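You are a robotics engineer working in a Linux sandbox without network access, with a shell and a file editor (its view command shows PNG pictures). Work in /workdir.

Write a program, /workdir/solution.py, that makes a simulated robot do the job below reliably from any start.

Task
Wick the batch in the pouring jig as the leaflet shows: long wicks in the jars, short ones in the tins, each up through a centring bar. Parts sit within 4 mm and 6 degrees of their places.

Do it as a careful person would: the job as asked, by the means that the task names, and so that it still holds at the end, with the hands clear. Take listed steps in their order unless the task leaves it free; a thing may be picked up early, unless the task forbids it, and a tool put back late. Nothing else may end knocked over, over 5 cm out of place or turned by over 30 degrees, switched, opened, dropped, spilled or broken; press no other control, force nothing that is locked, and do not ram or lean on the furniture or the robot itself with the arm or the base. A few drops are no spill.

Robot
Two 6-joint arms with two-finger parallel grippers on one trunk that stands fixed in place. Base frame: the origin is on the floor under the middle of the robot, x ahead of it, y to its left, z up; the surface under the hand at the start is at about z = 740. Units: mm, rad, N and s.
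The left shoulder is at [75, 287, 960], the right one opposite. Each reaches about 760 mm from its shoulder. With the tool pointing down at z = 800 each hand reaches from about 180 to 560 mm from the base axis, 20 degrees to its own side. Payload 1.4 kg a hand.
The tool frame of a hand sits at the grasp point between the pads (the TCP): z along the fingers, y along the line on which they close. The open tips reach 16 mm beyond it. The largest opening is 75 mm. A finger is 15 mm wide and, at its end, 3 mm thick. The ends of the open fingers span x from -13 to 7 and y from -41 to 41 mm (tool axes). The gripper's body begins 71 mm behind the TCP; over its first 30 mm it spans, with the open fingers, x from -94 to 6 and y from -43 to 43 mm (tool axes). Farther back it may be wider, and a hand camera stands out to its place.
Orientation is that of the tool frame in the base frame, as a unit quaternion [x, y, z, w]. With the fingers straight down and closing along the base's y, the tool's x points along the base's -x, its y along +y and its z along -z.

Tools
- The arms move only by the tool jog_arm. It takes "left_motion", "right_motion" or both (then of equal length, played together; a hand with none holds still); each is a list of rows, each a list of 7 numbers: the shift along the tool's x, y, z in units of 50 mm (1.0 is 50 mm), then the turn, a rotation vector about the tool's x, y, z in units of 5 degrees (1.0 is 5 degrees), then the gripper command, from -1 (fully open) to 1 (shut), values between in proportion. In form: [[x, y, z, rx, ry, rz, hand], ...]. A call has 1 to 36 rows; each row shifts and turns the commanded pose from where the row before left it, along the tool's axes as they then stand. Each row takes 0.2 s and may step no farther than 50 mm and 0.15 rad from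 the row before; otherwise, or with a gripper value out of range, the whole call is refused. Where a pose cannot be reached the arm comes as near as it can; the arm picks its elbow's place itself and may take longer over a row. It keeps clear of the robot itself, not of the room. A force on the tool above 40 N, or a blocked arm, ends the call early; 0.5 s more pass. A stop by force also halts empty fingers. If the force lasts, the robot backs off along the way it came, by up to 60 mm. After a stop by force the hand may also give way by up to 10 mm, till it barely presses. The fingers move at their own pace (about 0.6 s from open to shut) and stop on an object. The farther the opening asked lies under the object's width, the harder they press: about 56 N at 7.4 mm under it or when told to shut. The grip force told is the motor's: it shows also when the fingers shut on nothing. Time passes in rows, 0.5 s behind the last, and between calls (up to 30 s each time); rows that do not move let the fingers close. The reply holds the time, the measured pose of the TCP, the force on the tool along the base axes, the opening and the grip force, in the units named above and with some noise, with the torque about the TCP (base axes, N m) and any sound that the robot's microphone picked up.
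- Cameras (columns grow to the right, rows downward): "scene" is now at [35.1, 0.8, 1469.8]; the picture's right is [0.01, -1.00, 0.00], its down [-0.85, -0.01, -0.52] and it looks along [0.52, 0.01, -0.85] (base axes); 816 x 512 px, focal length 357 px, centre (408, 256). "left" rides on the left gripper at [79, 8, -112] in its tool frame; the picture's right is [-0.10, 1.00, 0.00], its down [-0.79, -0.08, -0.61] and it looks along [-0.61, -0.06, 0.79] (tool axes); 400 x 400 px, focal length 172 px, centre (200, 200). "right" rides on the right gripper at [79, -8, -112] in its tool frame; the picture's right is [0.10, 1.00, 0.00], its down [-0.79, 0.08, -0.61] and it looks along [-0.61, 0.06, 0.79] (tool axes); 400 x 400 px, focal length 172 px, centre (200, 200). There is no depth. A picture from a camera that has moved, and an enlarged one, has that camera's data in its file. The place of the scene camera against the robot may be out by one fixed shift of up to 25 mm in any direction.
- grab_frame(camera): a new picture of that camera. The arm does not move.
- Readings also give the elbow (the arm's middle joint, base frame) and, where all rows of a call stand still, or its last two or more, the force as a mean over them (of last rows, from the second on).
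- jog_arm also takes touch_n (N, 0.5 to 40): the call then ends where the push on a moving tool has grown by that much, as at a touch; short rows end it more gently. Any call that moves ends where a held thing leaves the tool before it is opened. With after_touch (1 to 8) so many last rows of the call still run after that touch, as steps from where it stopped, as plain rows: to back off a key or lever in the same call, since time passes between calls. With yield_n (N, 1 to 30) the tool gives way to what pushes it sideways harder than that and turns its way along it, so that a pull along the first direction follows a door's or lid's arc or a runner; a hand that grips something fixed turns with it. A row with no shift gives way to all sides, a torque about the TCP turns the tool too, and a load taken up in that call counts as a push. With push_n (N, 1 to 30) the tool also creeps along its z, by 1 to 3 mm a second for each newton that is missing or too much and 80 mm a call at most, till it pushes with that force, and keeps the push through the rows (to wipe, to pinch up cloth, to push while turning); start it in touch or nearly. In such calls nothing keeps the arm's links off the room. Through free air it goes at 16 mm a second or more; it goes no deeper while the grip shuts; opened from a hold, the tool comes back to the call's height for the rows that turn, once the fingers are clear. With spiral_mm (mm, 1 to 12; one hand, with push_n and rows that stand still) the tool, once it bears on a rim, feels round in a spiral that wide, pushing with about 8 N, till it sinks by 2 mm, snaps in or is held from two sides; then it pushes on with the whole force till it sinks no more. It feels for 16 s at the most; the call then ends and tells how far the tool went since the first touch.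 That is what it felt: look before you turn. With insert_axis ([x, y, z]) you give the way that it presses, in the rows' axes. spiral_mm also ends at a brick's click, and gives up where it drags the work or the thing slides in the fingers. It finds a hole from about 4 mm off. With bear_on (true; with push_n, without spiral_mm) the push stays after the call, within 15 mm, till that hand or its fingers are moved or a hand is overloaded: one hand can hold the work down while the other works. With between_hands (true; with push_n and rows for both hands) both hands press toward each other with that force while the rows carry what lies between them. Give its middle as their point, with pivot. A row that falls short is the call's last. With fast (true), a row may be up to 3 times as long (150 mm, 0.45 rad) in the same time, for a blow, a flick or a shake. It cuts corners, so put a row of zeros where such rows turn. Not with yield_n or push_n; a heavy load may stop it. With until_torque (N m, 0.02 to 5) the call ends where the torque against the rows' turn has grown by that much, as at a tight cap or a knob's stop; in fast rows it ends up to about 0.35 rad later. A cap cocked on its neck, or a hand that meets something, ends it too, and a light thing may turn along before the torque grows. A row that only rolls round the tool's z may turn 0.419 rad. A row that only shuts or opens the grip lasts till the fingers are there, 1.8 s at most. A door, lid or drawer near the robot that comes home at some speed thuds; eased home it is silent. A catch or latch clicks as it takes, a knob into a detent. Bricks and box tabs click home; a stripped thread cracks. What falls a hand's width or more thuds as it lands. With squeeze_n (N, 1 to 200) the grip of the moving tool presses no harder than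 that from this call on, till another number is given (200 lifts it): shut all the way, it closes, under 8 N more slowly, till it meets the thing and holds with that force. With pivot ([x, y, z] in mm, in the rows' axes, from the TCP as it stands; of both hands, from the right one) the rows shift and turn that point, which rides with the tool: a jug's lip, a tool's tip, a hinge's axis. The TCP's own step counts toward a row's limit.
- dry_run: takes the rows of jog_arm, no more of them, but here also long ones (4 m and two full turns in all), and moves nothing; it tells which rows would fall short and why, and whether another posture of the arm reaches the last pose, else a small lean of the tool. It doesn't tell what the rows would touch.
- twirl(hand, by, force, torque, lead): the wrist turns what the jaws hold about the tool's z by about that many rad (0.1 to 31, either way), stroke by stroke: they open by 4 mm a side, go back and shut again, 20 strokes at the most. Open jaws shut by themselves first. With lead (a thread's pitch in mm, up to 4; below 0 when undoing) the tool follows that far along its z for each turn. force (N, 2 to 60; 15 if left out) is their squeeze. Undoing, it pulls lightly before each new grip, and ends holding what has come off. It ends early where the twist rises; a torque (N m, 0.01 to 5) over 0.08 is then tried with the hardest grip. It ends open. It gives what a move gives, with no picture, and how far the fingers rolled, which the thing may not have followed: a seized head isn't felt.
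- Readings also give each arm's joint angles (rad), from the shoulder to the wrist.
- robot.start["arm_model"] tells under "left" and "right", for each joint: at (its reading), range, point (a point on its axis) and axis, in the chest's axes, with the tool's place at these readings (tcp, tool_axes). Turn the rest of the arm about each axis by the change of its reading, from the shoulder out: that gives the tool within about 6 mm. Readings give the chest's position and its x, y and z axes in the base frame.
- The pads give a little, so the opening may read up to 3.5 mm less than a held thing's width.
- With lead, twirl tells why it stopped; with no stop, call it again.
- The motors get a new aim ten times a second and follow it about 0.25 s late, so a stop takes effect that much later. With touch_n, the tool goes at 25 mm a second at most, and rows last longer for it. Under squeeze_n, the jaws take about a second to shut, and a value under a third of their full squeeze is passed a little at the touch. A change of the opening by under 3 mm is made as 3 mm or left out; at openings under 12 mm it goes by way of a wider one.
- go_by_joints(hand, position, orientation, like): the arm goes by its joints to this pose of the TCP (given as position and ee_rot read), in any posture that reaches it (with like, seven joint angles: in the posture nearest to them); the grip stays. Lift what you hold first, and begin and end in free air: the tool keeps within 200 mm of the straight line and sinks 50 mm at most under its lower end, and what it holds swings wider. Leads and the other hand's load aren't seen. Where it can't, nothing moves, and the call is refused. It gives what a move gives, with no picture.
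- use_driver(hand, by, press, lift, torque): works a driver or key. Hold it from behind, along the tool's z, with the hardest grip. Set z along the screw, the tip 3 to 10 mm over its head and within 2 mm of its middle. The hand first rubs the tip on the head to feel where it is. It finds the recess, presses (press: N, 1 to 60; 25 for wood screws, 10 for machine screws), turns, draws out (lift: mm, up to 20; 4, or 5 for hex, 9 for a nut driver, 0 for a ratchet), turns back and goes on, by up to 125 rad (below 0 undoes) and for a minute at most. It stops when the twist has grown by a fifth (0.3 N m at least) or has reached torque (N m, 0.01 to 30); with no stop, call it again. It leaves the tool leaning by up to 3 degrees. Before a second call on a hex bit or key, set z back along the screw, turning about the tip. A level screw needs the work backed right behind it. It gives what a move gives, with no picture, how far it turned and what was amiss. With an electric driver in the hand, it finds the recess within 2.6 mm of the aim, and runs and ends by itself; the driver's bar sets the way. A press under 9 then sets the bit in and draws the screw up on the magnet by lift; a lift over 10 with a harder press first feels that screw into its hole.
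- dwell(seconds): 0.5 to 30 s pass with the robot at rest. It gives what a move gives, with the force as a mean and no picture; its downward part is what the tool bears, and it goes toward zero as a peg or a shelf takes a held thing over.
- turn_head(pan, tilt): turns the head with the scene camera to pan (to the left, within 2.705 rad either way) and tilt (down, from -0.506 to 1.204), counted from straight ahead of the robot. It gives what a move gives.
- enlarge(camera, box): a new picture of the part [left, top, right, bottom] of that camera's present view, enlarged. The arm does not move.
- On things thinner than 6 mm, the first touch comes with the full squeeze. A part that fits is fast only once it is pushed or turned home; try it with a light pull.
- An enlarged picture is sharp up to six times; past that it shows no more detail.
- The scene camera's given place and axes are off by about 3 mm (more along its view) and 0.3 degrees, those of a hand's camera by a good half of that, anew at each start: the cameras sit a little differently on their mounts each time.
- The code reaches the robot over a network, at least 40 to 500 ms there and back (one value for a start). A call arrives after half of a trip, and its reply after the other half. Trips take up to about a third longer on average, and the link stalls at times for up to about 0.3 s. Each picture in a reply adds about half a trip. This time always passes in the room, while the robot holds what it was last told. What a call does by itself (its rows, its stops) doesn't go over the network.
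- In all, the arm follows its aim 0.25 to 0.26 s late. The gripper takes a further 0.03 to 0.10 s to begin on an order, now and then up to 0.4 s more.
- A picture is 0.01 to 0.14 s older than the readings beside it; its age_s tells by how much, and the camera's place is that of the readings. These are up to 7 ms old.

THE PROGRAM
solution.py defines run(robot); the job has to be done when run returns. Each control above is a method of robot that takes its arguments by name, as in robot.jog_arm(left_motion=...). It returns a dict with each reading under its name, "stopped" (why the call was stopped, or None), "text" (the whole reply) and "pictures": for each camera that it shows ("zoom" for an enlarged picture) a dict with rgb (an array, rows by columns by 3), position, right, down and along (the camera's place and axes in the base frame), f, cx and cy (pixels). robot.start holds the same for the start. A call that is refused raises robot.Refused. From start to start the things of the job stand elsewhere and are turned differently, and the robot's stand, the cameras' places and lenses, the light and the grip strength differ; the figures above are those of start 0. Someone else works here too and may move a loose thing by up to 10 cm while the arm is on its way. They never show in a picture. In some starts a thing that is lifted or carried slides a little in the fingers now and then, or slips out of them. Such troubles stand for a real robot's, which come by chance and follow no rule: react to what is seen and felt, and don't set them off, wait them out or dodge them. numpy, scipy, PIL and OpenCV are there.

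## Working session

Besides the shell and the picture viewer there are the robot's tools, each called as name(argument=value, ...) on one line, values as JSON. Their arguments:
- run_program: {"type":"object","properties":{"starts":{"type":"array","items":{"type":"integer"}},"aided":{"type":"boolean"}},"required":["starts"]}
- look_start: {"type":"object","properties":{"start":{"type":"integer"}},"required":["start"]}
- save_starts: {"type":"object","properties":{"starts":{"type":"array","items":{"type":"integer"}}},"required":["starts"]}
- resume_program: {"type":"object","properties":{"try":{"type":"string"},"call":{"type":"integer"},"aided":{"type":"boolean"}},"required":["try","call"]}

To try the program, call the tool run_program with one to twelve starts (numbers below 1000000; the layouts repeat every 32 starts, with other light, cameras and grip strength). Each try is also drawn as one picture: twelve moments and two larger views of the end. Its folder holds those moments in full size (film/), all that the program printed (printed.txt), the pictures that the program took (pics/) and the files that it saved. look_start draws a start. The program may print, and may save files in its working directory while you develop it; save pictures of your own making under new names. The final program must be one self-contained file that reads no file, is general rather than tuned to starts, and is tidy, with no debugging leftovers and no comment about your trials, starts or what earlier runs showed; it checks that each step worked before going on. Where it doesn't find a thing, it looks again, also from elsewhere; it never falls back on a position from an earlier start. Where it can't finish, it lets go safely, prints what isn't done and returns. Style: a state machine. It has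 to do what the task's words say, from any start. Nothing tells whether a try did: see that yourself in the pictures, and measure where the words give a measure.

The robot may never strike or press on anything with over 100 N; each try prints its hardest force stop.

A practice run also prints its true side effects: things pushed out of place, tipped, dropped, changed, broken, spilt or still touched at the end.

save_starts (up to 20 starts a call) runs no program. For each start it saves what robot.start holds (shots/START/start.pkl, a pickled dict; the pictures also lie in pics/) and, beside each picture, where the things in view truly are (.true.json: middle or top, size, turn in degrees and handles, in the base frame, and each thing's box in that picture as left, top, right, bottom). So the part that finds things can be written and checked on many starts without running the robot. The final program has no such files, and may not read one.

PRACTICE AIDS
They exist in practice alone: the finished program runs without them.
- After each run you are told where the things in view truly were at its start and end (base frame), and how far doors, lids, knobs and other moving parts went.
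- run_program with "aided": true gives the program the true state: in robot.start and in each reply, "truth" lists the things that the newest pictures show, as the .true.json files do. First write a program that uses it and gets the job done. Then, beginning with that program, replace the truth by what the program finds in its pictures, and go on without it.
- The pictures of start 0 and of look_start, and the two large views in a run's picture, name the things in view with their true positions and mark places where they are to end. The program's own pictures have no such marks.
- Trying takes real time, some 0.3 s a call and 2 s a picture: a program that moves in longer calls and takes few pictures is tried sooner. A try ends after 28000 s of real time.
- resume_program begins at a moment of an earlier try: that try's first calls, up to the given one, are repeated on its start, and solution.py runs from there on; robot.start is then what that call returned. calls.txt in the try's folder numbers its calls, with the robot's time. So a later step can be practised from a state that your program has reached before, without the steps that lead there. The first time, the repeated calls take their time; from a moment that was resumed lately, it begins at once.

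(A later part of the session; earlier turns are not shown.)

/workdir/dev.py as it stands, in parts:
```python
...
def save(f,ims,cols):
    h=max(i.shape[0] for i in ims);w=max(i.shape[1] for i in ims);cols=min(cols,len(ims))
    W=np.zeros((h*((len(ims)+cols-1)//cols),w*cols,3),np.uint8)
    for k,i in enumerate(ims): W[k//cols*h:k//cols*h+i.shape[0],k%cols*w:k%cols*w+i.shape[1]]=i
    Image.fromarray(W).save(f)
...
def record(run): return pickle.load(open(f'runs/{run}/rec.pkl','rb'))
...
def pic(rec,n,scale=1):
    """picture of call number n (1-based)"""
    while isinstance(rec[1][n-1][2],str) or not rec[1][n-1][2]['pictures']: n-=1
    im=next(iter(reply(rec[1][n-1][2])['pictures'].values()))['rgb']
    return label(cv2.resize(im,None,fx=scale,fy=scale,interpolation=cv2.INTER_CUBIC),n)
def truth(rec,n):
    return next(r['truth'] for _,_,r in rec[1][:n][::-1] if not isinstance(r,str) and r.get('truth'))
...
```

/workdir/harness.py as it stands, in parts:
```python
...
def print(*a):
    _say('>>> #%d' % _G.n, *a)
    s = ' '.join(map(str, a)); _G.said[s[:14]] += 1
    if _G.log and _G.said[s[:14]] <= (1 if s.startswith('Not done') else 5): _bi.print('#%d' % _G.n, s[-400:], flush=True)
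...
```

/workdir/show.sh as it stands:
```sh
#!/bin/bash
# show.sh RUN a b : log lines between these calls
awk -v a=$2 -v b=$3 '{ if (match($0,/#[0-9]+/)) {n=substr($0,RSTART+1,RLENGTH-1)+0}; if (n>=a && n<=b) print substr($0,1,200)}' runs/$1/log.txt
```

run_program(starts=[32,35,37,49,63,61,41,53,58,51,56,52], aided=true)

```text
start 32: the program ran to its end; ended at 972 s after 696 calls; force stops 0; side effects: none; picture: runs/022_start32/film.png
truly, at the start (base frame, mm): amber jar middle [393.0, 210.0, 774.0], turned 167.0 degrees; long wick middle [314.0, -145.0, 789.0], turned -59.0 degrees; centring bar middle [598.0, 223.0, 748.0], turned 170.0 degrees; low tin middle [627.0, -93.0, 760.0], turned 71.0 degrees; short wick middle [666.0, 244.0, 775.0], turned 90.0 degrees; centring bar middle [321.0, 36.0, 748.0], turned 36.0 degrees; amber jar middle [559.0, 133.0, 774.0], turned 13.0 degrees; long wick middle [462.0, -261.0, 789.0], turned -61.0 degrees; centring bar middle [409.0, 28.0, 748.0], turned -95.0 degrees; low tin middle [554.0, -193.0, 760.0], turned 10.0 degrees; short wick middle [456.0, 304.0, 775.0], turned -54.0 degrees; centring bar middle [381.0, -145.0, 748.0], turned -32.0 degrees; amber jar middle [641.0, 35.0, 774.0], turned -105.0 degrees; long wick middle [592.0, -261.0, 789.0], turned -81.0 degrees; centring bar middle [647.0, -242.0, 748.0], turned -79.0 degrees; rotor hub middle [390.0, -490.0, 755.0], turned -90.0 degrees
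truly, at the end (base frame, mm): amber jar middle [485.0, 179.0, 787.0], turned -179.0 degrees; long wick middle [484.0, 180.0, 807.0], turned 132.0 degrees; centring bar middle [485.0, 180.0, 823.0], turned -180.0 degrees; low tin middle [484.0, 100.0, 773.0], turned 115.0 degrees; centring bar middle [484.0, 100.0, 795.0], turned 0.0 degrees; amber jar middle [484.0, 20.0, 787.0], turned -17.0 degrees; centring bar middle [485.0, -139.0, 823.0], turned -180.0 degrees; low tin middle [485.0, -59.0, 773.0], turned 176.0 degrees; short wick middle [485.0, 100.0, 793.0], turned 111.0 degrees; centring bar middle [485.0, -60.0, 795.0], turned 0.0 degrees; amber jar middle [484.0, -141.0, 787.0], turned -2.0 degrees; long wick middle [485.0, 19.0, 807.0], turned -48.0 degrees; centring bar middle [485.0, 20.0, 823.0], turned 0.0 degrees; rotor hub middle [390.0, -490.0, 755.0], turned -90.0 degrees; rotor vane middle [484.0, -472.0, 764.0], turned -90.0 degrees; rotor vane middle [484.0, -354.0, 764.0], turned 90.0 degrees
#696 END t=971 real 940 cpu 106

start 35: the program ran to its end; ended at 1003 s after 660 calls; force stops 0; side effects: none; picture: runs/022_start35/film.png
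truly, at the start (base frame, mm): amber jar middle [525.0, 355.0, 774.0], turned 177.0 degrees; long wick middle [377.0, -192.0, 789.0], turned -88.0 degrees; centring bar middle [289.0, 170.0, 748.0], turned 20.0 degrees; low tin middle [615.0, 246.0, 760.0], turned 14.0 degrees; short wick middle [353.0, 225.0, 775.0], turned -60.0 degrees; centring bar middle [582.0, 65.0, 748.0], turned -173.0 degrees; amber jar middle [304.0, 378.0, 774.0], turned 97.0 degrees; long wick middle [384.0, -124.0, 789.0], turned -121.0 degrees; centring bar middle [586.0, 154.0, 748.0], turned -70.0 degrees; low tin middle [615.0, -91.0, 760.0], turned 108.0 degrees; short wick middle [525.0, 104.0, 775.0], turned -92.0 degrees; centring bar middle [295.0, 46.0, 748.0], turned -32.0 degrees; amber jar middle [518.0, 171.0, 774.0], turned -86.0 degrees; long wick middle [504.0, -83.0, 789.0], turned -90.0 degrees; centring bar middle [272.0, -36.0, 748.0], turned -89.0 degrees; rotor hub middle [340.0, -390.0, 755.0], turned -90.0 degrees
truly, at the end (base frame, mm): amber jar middle [435.0, 279.0, 787.0], turned 177.0 degrees; centring bar middle [435.0, 200.0, 795.0], turned 0.0 degrees; low tin middle [435.0, 199.0, 773.0], turned -61.0 degrees; short wick middle [435.0, 200.0, 793.0], turned 76.0 degrees; centring bar middle [435.0, 281.0, 823.0], turned -179.0 degrees; amber jar middle [434.0, 120.0, 787.0], turned -9.0 degrees; long wick middle [435.0, 280.0, 807.0], turned 86.0 degrees; centring bar middle [434.0, -40.0, 823.0], turned 0.0 degrees; low tin middle [435.0, 40.0, 773.0], turned 47.0 degrees; centring bar middle [435.0, 41.0, 795.0], turned 0.0 degrees; amber jar middle [434.0, -40.0, 787.0], turned -116.0 degrees; centring bar middle [434.0, 120.0, 823.0],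 turned 0.0 degrees; rotor hub middle [340.0, -390.0, 755.0], turned -90.0 degrees; wax fir tree middle [365.0, -695.0, 768.0], turned -90.0 degrees; carousel base middle [450.0, -555.0, 757.0], turned -90.0 degrees; rotor vane middle [434.0, -372.0, 764.0], turned -90.0 degrees
#173 Setback: the jar or a thing near it is not where it was
#660 END t=1001 real 945 cpu 118

start 37: the program ran to its end; ended at 929 s after 573 calls; force stops 0; side effects: none; picture: runs/022_start37/film.png
truly, at the start (base frame, mm): amber jar middle [512.0, 305.0, 774.0], turned 154.0 degrees; long wick middle [298.0, -115.0, 789.0], turned -103.0 degrees; centring bar middle [335.0, 282.0, 748.0], turned -11.0 degrees; low tin middle [593.0, 24.0, 760.0], turned -90.0 degrees; short wick middle [552.0, 417.0, 775.0], turned -87.0 degrees; centring bar middle [274.0, 210.0, 748.0], turned 121.0 degrees; amber jar middle [334.0, 377.0, 774.0], turned 17.0 degrees; long wick middle [358.0, -144.0, 789.0], turned -53.0 degrees; centring bar middle [340.0, 129.0, 748.0], turned -29.0 degrees; low tin middle [540.0, -61.0, 760.0], turned -82.0 degrees; short wick middle [615.0, 264.0, 775.0], turned -105.0 degrees; centring bar middle [333.0, 45.0, 748.0], turned -12.0 degrees; amber jar middle [516.0, 120.0, 774.0], turned -97.0 degrees; long wick middle [453.0, -165.0, 789.0], turned -87.0 degrees; centring bar middle [338.0, -36.0, 748.0], turned 36.0 degrees; rotor hub middle [340.0, -390.0, 755.0], turned -90.0 degrees
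truly, at the end (base frame, mm): amber jar middle [435.0, -39.0, 787.0], turned -55.0 degrees; centring bar middle [435.0, -40.0, 823.0], turned 0.0 degrees; low tin middle [436.0, 201.0, 773.0], turned -149.0 degrees; short wick middle [435.0, 40.0, 793.0], turned -151.0 degrees; centring bar middle [435.0, 200.0, 795.0], turned 180.0 degrees; amber jar middle [435.0, 281.0, 787.0], turned 122.0 degrees; long wick middle [436.0, 120.0, 807.0], turned -167.0 degrees; centring bar middle [436.0, 120.0, 823.0], turned 0.0 degrees; low tin middle [435.0, 40.0, 773.0], turned -137.0 degrees; centring bar middle [436.0, 281.0, 823.0], turned 0.0 degrees; amber jar middle [435.0, 121.0, 787.0], turned 24.0 degrees; long wick middle [435.0, -39.0, 807.0], turned -68.0 degrees; centring bar middle [434.0, 39.0, 795.0], turned 179.0 degrees; rotor hub middle [340.0, -390.0, 755.0], turned -90.0 degrees; wax fir tree middle [365.0, -695.0, 768.0], turned -90.0 degrees; carousel base middle [450.0, -555.0, 757.0], turned -90.0 degrees
#573 END t=926 real 882 cpu 87

start 49: the program ran to its end; ended at 1366 s after 779 calls; force stops 0; side effects: none; picture: runs/022_start49/film.png
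truly, at the start (base frame, mm): amber jar middle [382.0, 188.0, 774.0], turned 132.0 degrees; long wick middle [606.0, 20.0, 789.0], turned -59.0 degrees; centring bar middle [188.0, 345.0, 748.0], turned 60.0 degrees; low tin middle [635.0, 231.0, 760.0], turned -15.0 degrees; short wick middle [289.0, 489.0, 775.0], turned -32.0 degrees; centring bar middle [239.0, 434.0, 748.0], turned 55.0 degrees; amber jar middle [424.0, 436.0, 774.0], turned 76.0 degrees; long wick middle [626.0, 63.0, 789.0], turned -71.0 degrees; centring bar middle [309.0, 267.0, 748.0], turned -122.0 degrees; low tin middle [554.0, 90.0, 760.0], turned 99.0 degrees; short wick middle [299.0, 345.0, 775.0], turned -84.0 degrees; centring bar middle [453.0, 117.0, 748.0], turned 71.0 degrees; amber jar middle [568.0, 377.0, 774.0], turned 9.0 degrees; long wick middle [779.0, 211.0, 789.0], turned -80.0 degrees; centring bar middle [635.0, -41.0, 748.0], turned 35.0 degrees
truly, at the end (base frame, mm): amber jar middle [357.0, 399.0, 787.0], turned 73.0 degrees; centring bar middle [583.0, 174.0, 823.0], turned 45.0 degrees; low tin middle [526.0, 230.0, 773.0], turned -31.0 degrees; short wick middle [527.0, 230.0, 793.0], turned 107.0 degrees; centring bar middle [470.0, 286.0, 823.0], turned 45.0 degrees; amber jar middle [470.0, 286.0, 787.0], turned 90.0 degrees; long wick middle [470.0, 285.0, 807.0], turned -132.0 degrees; centring bar middle [528.0, 229.0, 795.0], turned -135.0 degrees; low tin middle [413.0, 343.0, 773.0], turned 117.0 degrees; centring bar middle [413.0, 342.0, 795.0], turned -135.0 degrees; amber jar middle [583.0, 173.0, 787.0], turned -5.0 degrees; long wick middle [584.0, 173.0, 807.0], turned -107.0 degrees; centring bar middle [356.0, 399.0, 823.0],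 turned 45.0 degrees
#79 Setback: the tin or a thing near it is not where it was
#779 END t=1361 real 1174 cpu 116

start 63: the program ran to its end; ended at 1033 s after 688 calls; force stops 0; side effects: none; picture: runs/022_start63/film.png
truly, at the start (base frame, mm): amber jar middle [549.0, 127.0, 774.0], turned -35.0 degrees; long wick middle [288.0, -280.0, 789.0], turned -102.0 degrees; centring bar middle [289.0, 227.0, 748.0], turned 101.0 degrees; low tin middle [535.0, -125.0, 760.0], turned -70.0 degrees; short wick middle [495.0, 32.0, 775.0], turned -124.0 degrees; centring bar middle [302.0, 79.0, 748.0], turned -139.0 degrees; amber jar middle [635.0, 220.0, 774.0], turned -114.0 degrees; long wick middle [404.0, -305.0, 789.0], turned -70.0 degrees; centring bar middle [322.0, -55.0, 748.0], turned 34.0 degrees; low tin middle [300.0, -401.0, 760.0], turned -50.0 degrees; short wick middle [444.0, 249.0, 775.0], turned -40.0 degrees; centring bar middle [269.0, -116.0, 748.0], turned -14.0 degrees; amber jar middle [540.0, -220.0, 774.0], turned 8.0 degrees; long wick middle [517.0, -318.0, 789.0], turned -101.0 degrees; centring bar middle [302.0, -225.0, 748.0], turned -154.0 degrees; rotor vane middle [434.0, -404.0, 764.0], turned 90.0 degrees
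truly, at the end (base frame, mm): amber jar middle [435.0, 130.0, 787.0], turned 177.0 degrees; long wick middle [436.0, -30.0, 807.0], turned -26.0 degrees; centring bar middle [436.0, 50.0, 795.0], turned -180.0 degrees; low tin middle [435.0, 50.0, 773.0], turned -26.0 degrees; short wick middle [436.0, -109.0, 793.0], turned -106.0 degrees; centring bar middle [435.0, -31.0, 823.0], turned 179.0 degrees; amber jar middle [435.0, -31.0, 787.0], turned -113.0 degrees; centring bar middle [435.0, 129.0, 823.0], turned 180.0 degrees; low tin middle [435.0, -109.0, 773.0], turned 81.0 degrees; short wick middle [435.0, 50.0, 793.0], turned -68.0 degrees; centring bar middle [434.0, -190.0, 823.0], turned 0.0 degrees; amber jar middle [434.0, -190.0, 787.0], turned 8.0 degrees; long wick middle [436.0, 129.0, 807.0], turned -5.0 degrees; centring bar middle [435.0, -109.0, 795.0], turned -180.0 degrees; rotor hub middle [340.0, -540.0, 755.0], turned -90.0 degrees; rotor vane middle [434.0, -522.0, 764.0], turned -90.0 degrees
#197 STOPPED stopped in row 6 (left hand): the held thing left the tool; the commanded pose is now the measured one
#198 Setback: the jar has left the fingers
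#209 Setback: the jar or a thing near it is not where it was
#688 END t=1032 real 961 cpu 107

start 61: the program ran to its end; ended at 866 s after 613 calls; force stops 0; side effects: none; picture: runs/022_start61/film.png
truly, at the start (base frame, mm): amber jar middle [249.0, 236.0, 774.0], turned -122.0 degrees; long wick middle [202.0, -268.0, 789.0], turned -109.0 degrees; centring bar middle [344.0, 284.0, 748.0], turned -115.0 degrees; low tin middle [478.0, -197.0, 760.0], turned 66.0 degrees; short wick middle [452.0, 146.0, 775.0], turned -135.0 degrees; centring bar middle [286.0, 120.0, 748.0], turned 28.0 degrees; amber jar middle [499.0, 23.0, 774.0], turned 15.0 degrees; long wick middle [263.0, -225.0, 789.0], turned -103.0 degrees; centring bar middle [288.0, -3.0, 748.0], turned -23.0 degrees; low tin middle [589.0, -290.0, 760.0], turned -177.0 degrees; short wick middle [582.0, 218.0, 775.0], turned 130.0 degrees; centring bar middle [283.0, -96.0, 748.0], turned -50.0 degrees; amber jar middle [525.0, 126.0, 774.0], turned 121.0 degrees; long wick middle [433.0, -327.0, 789.0], turned -102.0 degrees; centring bar middle [318.0, -402.0, 748.0], turned -104.0 degrees; rotor vane middle [384.0, -404.0, 764.0], turned 90.0 degrees
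truly, at the end (base frame, mm): amber jar middle [384.0, -30.0, 787.0], turned -47.0 degrees; centring bar middle [385.0, 51.0, 795.0], turned 179.0 degrees; low tin middle [385.0, 50.0, 773.0], turned -114.0 degrees; short wick middle [385.0, 50.0, 793.0], turned 48.0 degrees; centring bar middle [385.0, 131.0, 823.0], turned -180.0 degrees; amber jar middle [385.0, -190.0, 787.0], turned -45.0 degrees; long wick middle [385.0, -29.0, 807.0], turned 123.0 degrees; centring bar middle [384.0, -189.0, 823.0], turned -180.0 degrees; low tin middle [386.0, -109.0, 773.0], turned 33.0 degrees; short wick middle [386.0, -110.0, 793.0], turned 87.0 degrees; centring bar middle [385.0, -109.0, 795.0], turned -179.0 degrees; amber jar middle [385.0, 130.0, 787.0], turned 90.0 degrees; long wick middle [384.0, 130.0, 807.0], turned -54.0 degrees; centring bar middle [385.0, -30.0, 823.0], turned 1.0 degrees; rotor hub middle [290.0, -540.0, 755.0], turned -90.0 degrees; rotor vane middle [384.0, -522.0, 764.0], turned -90.0 degrees
#613 END t=865 real 847 cpu 99

start 41: the program ran to its end; ended at 1003 s after 613 calls; force stops 0; side effects: none; picture: runs/022_start41/film.png
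truly, at the start (base frame, mm): amber jar middle [547.0, 186.0, 774.0], turned 57.0 degrees; long wick middle [340.0, -322.0, 789.0], turned -122.0 degrees; centring bar middle [358.0, 188.0, 748.0], turned 74.0 degrees; low tin middle [530.0, -145.0, 760.0], turned 158.0 degrees; short wick middle [575.0, 37.0, 775.0], turned -110.0 degrees; centring bar middle [248.0, 39.0, 748.0], turned -133.0 degrees; amber jar middle [494.0, 40.0, 774.0], turned -63.0 degrees; long wick middle [415.0, -371.0, 789.0], turned -129.0 degrees; centring bar middle [280.0, -86.0, 748.0], turned -21.0 degrees; low tin middle [474.0, -253.0, 760.0], turned 69.0 degrees; short wick middle [220.0, 210.0, 775.0], turned -26.0 degrees; centring bar middle [215.0, -458.0, 748.0], turned 142.0 degrees; amber jar middle [475.0, -40.0, 774.0], turned 1.0 degrees; long wick middle [459.0, -359.0, 789.0], turned -113.0 degrees; centring bar middle [283.0, -247.0, 748.0], turned -144.0 degrees; rotor vane middle [384.0, -454.0, 764.0], turned 90.0 degrees
truly, at the end (base frame, mm): amber jar middle [384.0, -80.0, 787.0], turned -122.0 degrees; long wick middle [385.0, -80.0, 807.0], turned 47.0 degrees; centring bar middle [385.0, 0.0, 795.0], turned 0.0 degrees; low tin middle [386.0, 0.0, 773.0], turned 24.0 degrees; short wick middle [385.0, -161.0, 793.0], turned -125.0 degrees; centring bar middle [384.0, 78.0, 823.0], turned 0.0 degrees; amber jar middle [384.0, 80.0, 787.0], turned -93.0 degrees; centring bar middle [385.0, -160.0, 795.0], turned -180.0 degrees; low tin middle [385.0, -161.0, 773.0], turned 39.0 degrees; short wick middle [385.0, -1.0, 793.0], turned -116.0 degrees; centring bar middle [385.0, -81.0, 823.0], turned -180.0 degrees; amber jar middle [385.0, -241.0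, 787.0], turned 167.0 degrees; long wick middle [385.0, 80.0, 807.0], turned 160.0 degrees; centring bar middle [385.0, -239.0, 823.0], turned -179.0 degrees; rotor hub middle [290.0, -590.0, 755.0], turned -90.0 degrees; rotor vane middle [384.0, -572.0, 764.0], turned -90.0 degrees
#53 Setback: the bar or a thing near it is not where it was
#613 END t=1001 real 958 cpu 106

start 53: the program ran to its end; ended at 848 s after 597 calls; force stops 0; side effects: none; picture: runs/022_start53/film.png
truly, at the start (base frame, mm): amber jar middle [495.0, 178.0, 774.0], turned -11.0 degrees; long wick middle [321.0, -318.0, 789.0], turned -78.0 degrees; centring bar middle [613.0, 136.0, 748.0], turned -90.0 degrees; low tin middle [515.0, -232.0, 760.0], turned -155.0 degrees; short wick middle [260.0, -121.0, 775.0], turned -154.0 degrees; centring bar middle [409.0, 119.0, 748.0], turned -2.0 degrees; amber jar middle [582.0, -114.0, 774.0], turned -62.0 degrees; long wick middle [382.0, -430.0, 789.0], turned -103.0 degrees; centring bar middle [300.0, -241.0, 748.0], turned -29.0 degrees; low tin middle [602.0, -280.0, 760.0], turned 107.0 degrees; short wick middle [508.0, -70.0, 775.0], turned -89.0 degrees; centring bar middle [308.0, 7.0, 748.0], turned -25.0 degrees; amber jar middle [572.0, 35.0, 774.0], turned -171.0 degrees; long wick middle [511.0, -326.0, 789.0], turned -77.0 degrees; rotor vane middle [434.0, -504.0, 764.0], turned 90.0 degrees; rotor vane middle [490.0, -504.0, 764.0], turned 90.0 degrees
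truly, at the end (base frame, mm): amber jar middle [434.0, 30.0, 787.0], turned -41.0 degrees; centring bar middle [436.0, -129.0, 823.0], turned -180.0 degrees; low tin middle [435.0, -210.0, 773.0], turned -49.0 degrees; short wick middle [436.0, -210.0, 793.0], turned -49.0 degrees; centring bar middle [435.0, 28.0, 823.0], turned 0.0 degrees; amber jar middle [435.0, -290.0, 787.0], turned -32.0 degrees; long wick middle [436.0, -130.0, 807.0], turned -57.0 degrees; centring bar middle [436.0, -52.0, 795.0], turned -1.0 degrees; low tin middle [435.0, -50.0, 773.0], turned -88.0 degrees; short wick middle [436.0, -50.0, 793.0], turned 108.0 degrees; centring bar middle [436.0, -210.0, 795.0], turned -180.0 degrees; amber jar middle [435.0, -130.0, 787.0], turned 174.0 degrees; centring bar middle [434.0, -290.0, 823.0], turned 0.0 degrees; rotor hub middle [340.0, -640.0, 755.0], turned -90.0 degrees; rotor vane middle [434.0, -504.0, 764.0], turned 90.0 degrees; rotor vane middle [434.0, -622.0, 764.0], turned -90.0 degrees
#597 END t=847 real 857 cpu 96

start 58: the program ran to its end; ended at 906 s after 651 calls; force stops 0; side effects: none; picture: runs/022_start58/film.png
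truly, at the start (base frame, mm): amber jar middle [462.0, 226.0, 774.0], turned -84.0 degrees; long wick middle [335.0, -250.0, 789.0], turned -103.0 degrees; centring bar middle [619.0, 281.0, 748.0], turned -18.0 degrees; low tin middle [517.0, -70.0, 760.0], turned -28.0 degrees; short wick middle [571.0, 192.0, 775.0], turned -106.0 degrees; centring bar middle [225.0, 111.0, 748.0], turned 76.0 degrees; amber jar middle [565.0, 22.0, 774.0], turned -89.0 degrees; long wick middle [451.0, -166.0, 789.0], turned -81.0 degrees; centring bar middle [469.0, 128.0, 748.0], turned 76.0 degrees; low tin middle [519.0, -175.0, 760.0], turned -5.0 degrees; centring bar middle [209.0, -301.0, 748.0], turned -155.0 degrees; amber jar middle [472.0, 27.0, 774.0], turned -65.0 degrees; long wick middle [448.0, -226.0, 789.0], turned -83.0 degrees; centring bar middle [240.0, -156.0, 748.0], turned 34.0 degrees; rotor hub middle [290.0, -490.0, 755.0], turned -90.0 degrees; rotor vane middle [384.0, -472.0, 764.0], turned -90.0 degrees
truly, at the end (base frame, mm): amber jar middle [384.0, 179.0, 787.0], turned -99.0 degrees; long wick middle [383.0, 20.0, 807.0], turned -66.0 degrees; centring bar middle [384.0, -60.0, 795.0], turned 0.0 degrees; low tin middle [384.0, -59.0, 773.0], turned 171.0 degrees; short wick middle [384.0, -60.0, 795.0], turned -143.0 degrees; centring bar middle [385.0, 182.0, 823.0], turned 0.0 degrees; amber jar middle [384.0, -140.0, 787.0], turned -120.0 degrees; centring bar middle [385.0, 101.0, 795.0], turned 0.0 degrees; low tin middle [385.0, 100.0, 773.0], turned -141.0 degrees; short wick middle [386.0, 100.0, 793.0], turned 165.0 degrees; centring bar middle [385.0, -140.0, 823.0], turned -180.0 degrees; amber jar middle [384.0, 20.0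, 787.0], turned -65.0 degrees; centring bar middle [384.0, 20.0, 823.0], turned -179.0 degrees; rotor hub middle [290.0, -490.0, 755.0], turned -90.0 degrees; rotor vane middle [384.0, -472.0, 764.0], turned -90.0 degrees; rotor vane middle [384.0, -354.0, 764.0], turned 90.0 degrees
#651 END t=905 real 916 cpu 111

start 51: the program ran to its end; ended at 950 s after 615 calls; force stops 0; side effects: none; picture: runs/022_start51/film.png
truly, at the start (base frame, mm): amber jar middle [603.0, 198.0, 774.0], turned 160.0 degrees; long wick middle [263.0, -188.0, 789.0], turned -77.0 degrees; centring bar middle [313.0, 120.0, 748.0], turned 35.0 degrees; low tin middle [527.0, -111.0, 760.0], turned 71.0 degrees; short wick middle [297.0, 236.0, 775.0], turned -127.0 degrees; centring bar middle [360.0, 253.0, 748.0], turned -123.0 degrees; long wick middle [468.0, -323.0, 789.0], turned -75.0 degrees; centring bar middle [316.0, 30.0, 748.0], turned -103.0 degrees; low tin middle [351.0, -185.0, 760.0], turned 106.0 degrees; short wick middle [459.0, 247.0, 775.0], turned -123.0 degrees; centring bar middle [288.0, -62.0, 748.0], turned -113.0 degrees; amber jar middle [552.0, 20.0, 774.0], turned 44.0 degrees; long wick middle [506.0, -220.0, 789.0], turned -105.0 degrees; centring bar middle [581.0, -196.0, 748.0], turned -159.0 degrees; rotor vane middle [434.0, -404.0, 764.0], turned 90.0 degrees; rotor vane middle [490.0, -404.0, 764.0], turned 90.0 degrees
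truly, at the end (base frame, mm): amber jar middle [434.0, 130.0, 787.0], turned 114.0 degrees; long wick middle [434.0, 130.0, 807.0], turned -31.0 degrees; centring bar middle [434.0, 128.0, 823.0], turned 180.0 degrees; low tin middle [436.0, 50.0, 773.0], turned 160.0 degrees; short wick middle [436.0, 49.0, 793.0], turned 22.0 degrees; centring bar middle [436.0, 49.0, 795.0], turned 180.0 degrees; amber jar middle [435.0, -190.0, 787.0], turned -176.0 degrees; centring bar middle [435.0, -189.0, 823.0], turned -180.0 degrees; low tin middle [435.0, -110.0, 773.0], turned -135.0 degrees; short wick middle [436.0, -110.0, 793.0], turned 132.0 degrees; centring bar middle [435.0, -111.0, 795.0], turned -180.0 degrees; amber jar middle [434.0, -30.0, 787.0], turned 14.0 degrees; long wick middle [435.0, -29.0, 807.0], turned -75.0 degrees; centring bar middle [435.0, -31.0, 823.0], turned 180.0 degrees; rotor hub middle [340.0, -540.0, 755.0], turned -90.0 degrees; rotor vane middle [434.0, -522.0, 764.0], turned -90.0 degrees
#615 END t=948 real 885 cpu 89

start 56: the program ran to its end; ended at 1008 s after 721 calls; force stops 0; side effects: none; picture: runs/022_start56/film.png
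truly, at the start (base frame, mm): amber jar middle [563.0, 262.0, 774.0], turned -91.0 degrees; long wick middle [381.0, -181.0, 789.0], turned -115.0 degrees; centring bar middle [321.0, 206.0, 748.0], turned -35.0 degrees; low tin middle [534.0, -61.0, 760.0], turned 83.0 degrees; short wick middle [571.0, 97.0, 775.0], turned 97.0 degrees; centring bar middle [260.0, 74.0, 748.0], turned -89.0 degrees; amber jar middle [549.0, 347.0, 774.0], turned 178.0 degrees; long wick middle [502.0, -157.0, 789.0], turned -76.0 degrees; centring bar middle [597.0, 1.0, 748.0], turned 0.0 degrees; low tin middle [610.0, -170.0, 760.0], turned -118.0 degrees; short wick middle [398.0, 352.0, 775.0], turned -68.0 degrees; centring bar middle [322.0, 28.0, 748.0], turned -6.0 degrees; amber jar middle [508.0, 180.0, 774.0], turned 162.0 degrees; long wick middle [625.0, -89.0, 789.0], turned -102.0 degrees; centring bar middle [352.0, -94.0, 748.0], turned -87.0 degrees; rotor hub middle [340.0, -440.0, 755.0], turned -90.0 degrees
truly, at the end (base frame, mm): amber jar middle [434.0, 70.0, 787.0], turned -135.0 degrees; long wick middle [435.0, 230.0, 807.0], turned 6.0 degrees; centring bar middle [435.0, 230.0, 823.0], turned -1.0 degrees; low tin middle [435.0, -10.0, 773.0], turned 173.0 degrees; short wick middle [436.0, 150.0, 793.0], turned 23.0 degrees; centring bar middle [436.0, 148.0, 795.0], turned 0.0 degrees; amber jar middle [435.0, 229.0, 787.0], turned 148.0 degrees; long wick middle [434.0, -90.0, 807.0], turned -61.0 degrees; centring bar middle [436.0, -10.0, 795.0], turned 180.0 degrees; low tin middle [435.0, 150.0, 773.0], turned -76.0 degrees; short wick middle [436.0, -11.0, 793.0], turned 69.0 degrees; centring bar middle [435.0, -91.0, 823.0], turned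 -180.0 degrees; amber jar middle [435.0, -89.0, 787.0], turned 132.0 degrees; long wick middle [435.0, 69.0, 807.0], turned -38.0 degrees; centring bar middle [435.0, 69.0, 823.0], turned 0.0 degrees; rotor hub middle [340.0, -440.0, 755.0], turned -90.0 degrees
#616 Setback: the bar or a thing near it is not where it was
#721 END t=1007 real 992 cpu 134

start 52: the program ran to its end; ended at 910 s after 641 calls; force stops 0; side effects: none; picture: runs/022_start52/film.png
truly, at the start (base frame, mm): amber jar middle [486.0, -39.0, 774.0], turned -6.0 degrees; long wick middle [315.0, -240.0, 789.0], turned -90.0 degrees; centring bar middle [275.0, 138.0, 748.0], turned 63.0 degrees; low tin middle [562.0, -20.0, 760.0], turned -90.0 degrees; short wick middle [452.0, 155.0, 775.0], turned -92.0 degrees; centring bar middle [230.0, 12.0, 748.0], turned 111.0 degrees; amber jar middle [554.0, 131.0, 774.0], turned 116.0 degrees; long wick middle [475.0, -252.0, 789.0], turned -96.0 degrees; centring bar middle [565.0, 240.0, 748.0], turned 45.0 degrees; low tin middle [232.0, -126.0, 760.0], turned 41.0 degrees; short wick middle [456.0, 204.0, 775.0], turned -75.0 degrees; centring bar middle [211.0, -364.0, 748.0], turned 120.0 degrees; amber jar middle [556.0, -278.0, 774.0], turned -96.0 degrees; long wick middle [550.0, -182.0, 789.0], turned -113.0 degrees; centring bar middle [249.0, -226.0, 748.0], turned 133.0 degrees; rotor vane middle [384.0, -404.0, 764.0], turned 90.0 degrees
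truly, at the end (base frame, mm): amber jar middle [385.0, -30.0, 787.0], turned -156.0 degrees; centring bar middle [385.0, 50.0, 795.0], turned 0.0 degrees; low tin middle [386.0, 50.0, 773.0], turned -26.0 degrees; short wick middle [386.0, 49.0, 793.0], turned 44.0 degrees; centring bar middle [385.0, 130.0, 823.0], turned 180.0 degrees; amber jar middle [385.0, 130.0, 787.0], turned 106.0 degrees; long wick middle [386.0, -30.0, 807.0], turned 99.0 degrees; centring bar middle [385.0, -29.0, 823.0], turned 0.0 degrees; low tin middle [386.0, -109.0, 773.0], turned 130.0 degrees; short wick middle [386.0, -110.0, 793.0], turned 46.0 degrees; centring bar middle [385.0, -190.0, 823.0], turned 180.0 degrees; amber jar middle [385.0, -190.0, 787.0], turned 114.0 degrees; centring bar middle [386.0, -110.0, 795.0], turned 179.0 degrees; rotor hub middle [290.0, -540.0, 755.0], turned -90.0 degrees; rotor vane middle [384.0, -522.0, 764.0], turned -90.0 degrees; rotor vane middle [384.0, -404.0, 764.0], turned 90.0 degrees
#83 Setback: the tin or a thing near it is not where it was
#641 END t=908 real 884 cpu 107
```

```bash
cd /workdir; cp -r src src_v22; grep -n -A16 "CHOOSE short wick" runs/022_start58/log.txt | cut -c1-200 | grep -E "CHOOSE|glide|check|>>>"; grep -E "tip|threaded" runs/022_start58/log.txt | cut -c1-170; for r in runs/022_*; do echo -n "$r checks: "; grep -c " check " $r/log.txt | tr '\n' ' '; echo -n " picks: "; grep -c CHOOSE $r/log.txt | tr '\n' ' '; echo -n " stuck: "; grep -E " glide " $r/log.txt | awk '{gsub(/[\[\]]/," "); if ($5>5.6) n++} END {print n+0}'; done
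```

```text
78:#220 t=317 CHOOSE short wick at [530.  244.8] -> 1 left tilt 0 az 90/-120 open 30 gap 50/9
86-  #240 glide [-0.1  0.1 -1.6 -0.  -0.  -0.1] F [-0.4 -0.8  0.9]
89-  #244 glide [ 0.4  0.9 -0.7  0.   0.1  0.2] F [-0.4  0.2  0.6]
92-  #250 glide [ 1.7 -0.7  2.1 -0.2 -0.5  0.1] F [ 0.5 -0.3  4.1]
93-  #254 check True s=0.75 loc [ 0.1  0.2 -1.1  0.1  0.1  0.1] | off [ 0.8 -0.2  0.  -0.2  0.3  0.2] top [ 1.1  0.  -0. ] fits 0.76/0.76 true-est [0.1 0.1 0.3] tilt 0/0.3
94:#254 t=368 CHOOSE short wick at [577.3 183.6] -> 3 left tilt -12 az -120/-150 open 30 gap 38/9
102-  #276 glide [ 0.2 -0.4 -0.2 -0.  -0.  -0.2] F [ 1.3 -0.7  1.5]
105-  #280 glide [-0.6 -0.7 -0.4 -0.2 -0.1  0.2] F [0.  0.7 1.7]
108-  #284 glide [ 1.5 -2.2  4.5 -0.4 -0.3  0. ] F [-0.1 -0.5  2.8]
109-  #288 check False s=0.44 loc [-1.9 -1.4 -1.2 -0.   0.1 -0.3] | off [ 0.7  1.3 -0.  -0.9  0.1 -0. ] top [ 0.8  2.4 -0. ] fits 0.51/0.59 true-est [-0.8 -0.9  1.3] tilt 12/0.9
110-  #291 check False s=0.19 loc [-0.8 -0.6 -1.1  0.2 -0.  -0.2] | off [ 0.1  1.  -0.  -0.1 -0.1 -0. ] top [-0.1  1.1 -0. ] fits 0.38/0.46 true-est [ 0.  -0.1  1.3] tilt 12/0.1
  tip (True, array([-0.2,  0.1,  0. ])) true-est [-0.1 -0.1  0.3] tilt 0/0.2
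  threaded True 1.0
  tip (False, array([-3.2,  2.4, -0.2])) true-est [ 1.3 -1.7  0.3] tilt 12/1.4
  threaded False 0.625
  threaded True 1.0
  tip (True, array([-0.2, -0.1,  0. ])) true-est [-0.   0.6  0.3] tilt 0/0.2
  threaded True 1.0
  tip (True, array([ 0.1,  0.1, -0. ])) true-est [-0.3  0.1  0.3] tilt 0/0.2
  threaded True 1.0
  tip (True, array([-0.3, -0.3, -0. ])) true-est [0.3 0.3 0.3] tilt 0/0.4
  threaded True 1.0
runs/022_start32 checks: 17  picks: 17  stuck: 2
runs/022_start35 checks: 18  picks: 17  stuck: 1
runs/022_start37 checks: 15  picks: 15  stuck: 2
runs/022_start41 checks: 17  picks: 16  stuck: 0
runs/022_start49 checks: 21  picks: 21  stuck: 0
runs/022_start51 checks: 16  picks: 16  stuck: 0
runs/022_start52 checks: 17  picks: 17  stuck: 1
runs/022_start53 checks: 18  picks: 15  stuck: 1
runs/022_start56 checks: 22  picks: 19  stuck: 1
runs/022_start58 checks: 22  picks: 16  stuck: 1
runs/022_start61 checks: 18  picks: 16  stuck: 0
runs/022_start63 checks: 17  picks: 18  stuck: 2
```

View /workdir/runs/022_start58/film.png

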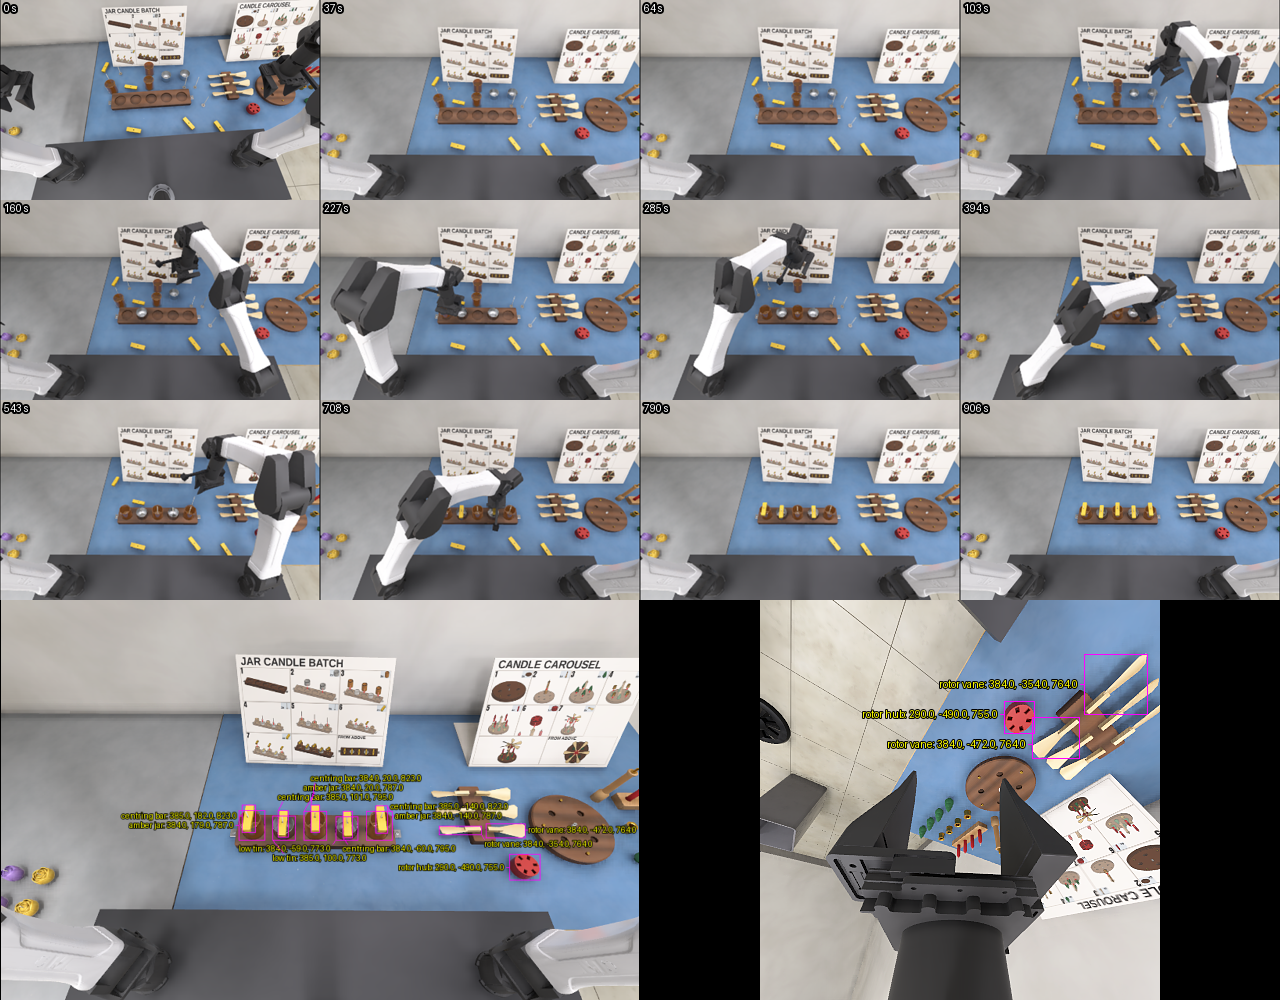

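```bash
cd /workdir; export OMP_NUM_THREADS=1 OPENBLAS_NUM_THREADS=1; ./show.sh 022_start58 254 302 | cut -c1-210; python - <<'E'
from dev import *
rec=record('022_start58')
for n in (282,288,291,294,297,500,651):
    print(n,[(t['centre'],t['tilt'],t['size']) for t in truth(rec,n) if t['name']=='short wick'])
ns=[k+1 for k,l in enumerate(rec[1]) if l[0]=='enlarge' and 277<k<298]
print(ns)
save('v/m.png',[cv2.resize(pic(rec,n),(480,480),interpolation=cv2.INTER_AREA) for n in ns],3)
E
```

```text
  #254 check True s=0.75 loc [ 0.1  0.2 -1.1  0.1  0.1  0.1] | off [ 0.8 -0.2  0.  -0.2  0.3  0.2] top [ 1.1  0.  -0. ] fits 0.76/0.76 true-est [0.1 0.1 0.3] tilt 0/0.3
#254 t=368 CHOOSE short wick at [577.3 183.6] -> 3 left tilt -12 az -120/-150 open 30 gap 38/9
  #258 part True s=0.81 loc [-0.5 -1.2 -0.4 -0.7  0.2 -0. ] |  true-est [-0.4  0.8  0. ] tilt 0/0.0
  #261 part True s=1.0 loc [-0.1 -0.5 -0.1 -0.1  0.  -0. ] |  true-est [-0.2  0.8  0. ] tilt 0/0.0
  #262 settle True n=0 from [-0.9  1.2 -1.6] to [-0.9  1.2 -1.6  0.   0.3  0.4]
  #265 part True s=1.0 loc [ 0.1 -0.4  0.2 -0.1  0.  -0. ] |  true-est [-0.2  0.6  0. ] tilt 0/0.0
  #268 settle True n=3 from [1.4 0.8 1.8] to [ 0.2 -0.1  0.4  0.4  0.2 -0.3]
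  #272 load True s=None loc [-0.1  0.2 -0.4 -0.1 -0.1 -0. ] | hold [-12.9   0.   55.8] axis [ 13.1  -0.1 -55.8] open 1.2 fits 0.80/1.00 true-est [-0.9  0.2 -0.4] tilt 1/1.0
  #275 load True s=None loc [ 1.3  1.8 -1.7  0.4  0.   0.2] | hold [-13.3  -0.   55.8] axis [ 13.4  -0.1 -55.7] open 1.2 fits 0.86/0.55 true-est [-1.  -0.3  0.1] tilt 1/0.3
  #276 glide [ 0.2 -0.4 -0.2 -0.  -0.  -0.2] F [ 1.3 -0.7  1.5]
  #278 load True s=None loc [ 0.7  0.4  0.2  0.  -0.1  0.1] | hold [-13.4   0.   55.7] axis [ 13.5  -0.2 -55.7] open 1.2 fits 0.80/0.49 true-est [-1.1  0.5  0.7] tilt 1/0.3
  #279 settle True n=1 from [ 0.1 -0.7  3.7] to [-0.4  0.6 -1.6  0.5  0.3 -0.1]
  #280 glide [-0.6 -0.7 -0.4 -0.2 -0.1  0.2] F [0.  0.7 1.7]
  #282 load True s=None loc [0.4 0.5 0.1 0.1 0.  0. ] | hold [-9.8  0.7 56.5] axis [ 10.2  -0.6 -56.4] open 1.1 fits 0.82/0.57 true-est [-2.6 -0.1 -0.3] tilt 1/3.3
  #283 settle True n=1 from [2.5 0.7 3.7] to [-0.2 -0.1  0.  -0.   0.2 -0.1]
  #284 glide [ 1.5 -2.2  4.5 -0.4 -0.3  0. ] F [-0.1 -0.5  2.8]
  #288 check False s=0.44 loc [-1.9 -1.4 -1.2 -0.   0.1 -0.3] | off [ 0.7  1.3 -0.  -0.9  0.1 -0. ] top [ 0.8  2.4 -0. ] fits 0.51/0.59 true-est [-0.8 -0.9  1.3] tilt 12/0.9
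  #291 check False s=0.19 loc [-0.8 -0.6 -1.1  0.2 -0.  -0.2] | off [ 0.1  1.  -0.  -0.1 -0.1 -0. ] top [-0.1  1.1 -0. ] fits 0.38/0.46 true-est [ 0.  -0.1  1.3] tilt 12/0.1
  #294 check False s=0.9 loc [-0.8 -0.1 -1.6  0.1  0.  -0.2] | off [-3.4 -4.1 -0.  -7.4 -6.7  0. ] top [-11.6   4.9  -1.1] fits 0.37/0.90 true-est [7.5 0.6 1.8] tilt 12/10.0
  #297 check True s=0.64 loc [ 0.1  0.1 -1.2  0.4 -0.1 -0.1] | off [-0.1  0.8  0.   0.2  1.4  0.2] top [ 1.6  0.5 -0. ] fits 0.67/0.78 true-est [-0.7  0.3  1.3] tilt 12/1.4
#297 t=420 CHOOSE long wick at [ 452.5 -233.8] -> 4 right tilt 0 az 105/-30 open 30 gap 13/9
282 [([383.0, -60.0, 801.0], 1, [20.0, 20.0, 70.0]), ([386.0, 100.0, 793.0], 0, [20.0, 20.0, 70.0])]
288 [([385.0, -59.0, 794.0], 12, [20.0, 20.0, 70.0]), ([386.0, 100.0, 793.0], 0, [20.0, 20.0, 70.0])]
291 [([385.0, -59.0, 794.0], 12, [20.0, 20.0, 70.0]), ([386.0, 100.0, 793.0], 0, [20.0, 20.0, 70.0])]
294 [([385.0, -59.0, 794.0], 12, [20.0, 20.0, 70.0]), ([386.0, 100.0, 793.0], 0, [20.0, 20.0, 70.0])]
297 [([385.0, -59.0, 794.0], 12, [20.0, 20.0, 70.0]), ([386.0, 100.0, 793.0], 0, [20.0, 20.0, 70.0])]
500 [([385.0, -59.0, 794.0], 12, [20.0, 20.0, 70.0]), ([386.0, 100.0, 793.0], 0, [20.0, 20.0, 70.0])]
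651 [([384.0, -60.0, 795.0], 8, [20.0, 20.0, 70.0]), ([386.0, 100.0, 793.0], 0, [20.0, 20.0, 70.0])]
[282, 288, 291, 294, 297]
```

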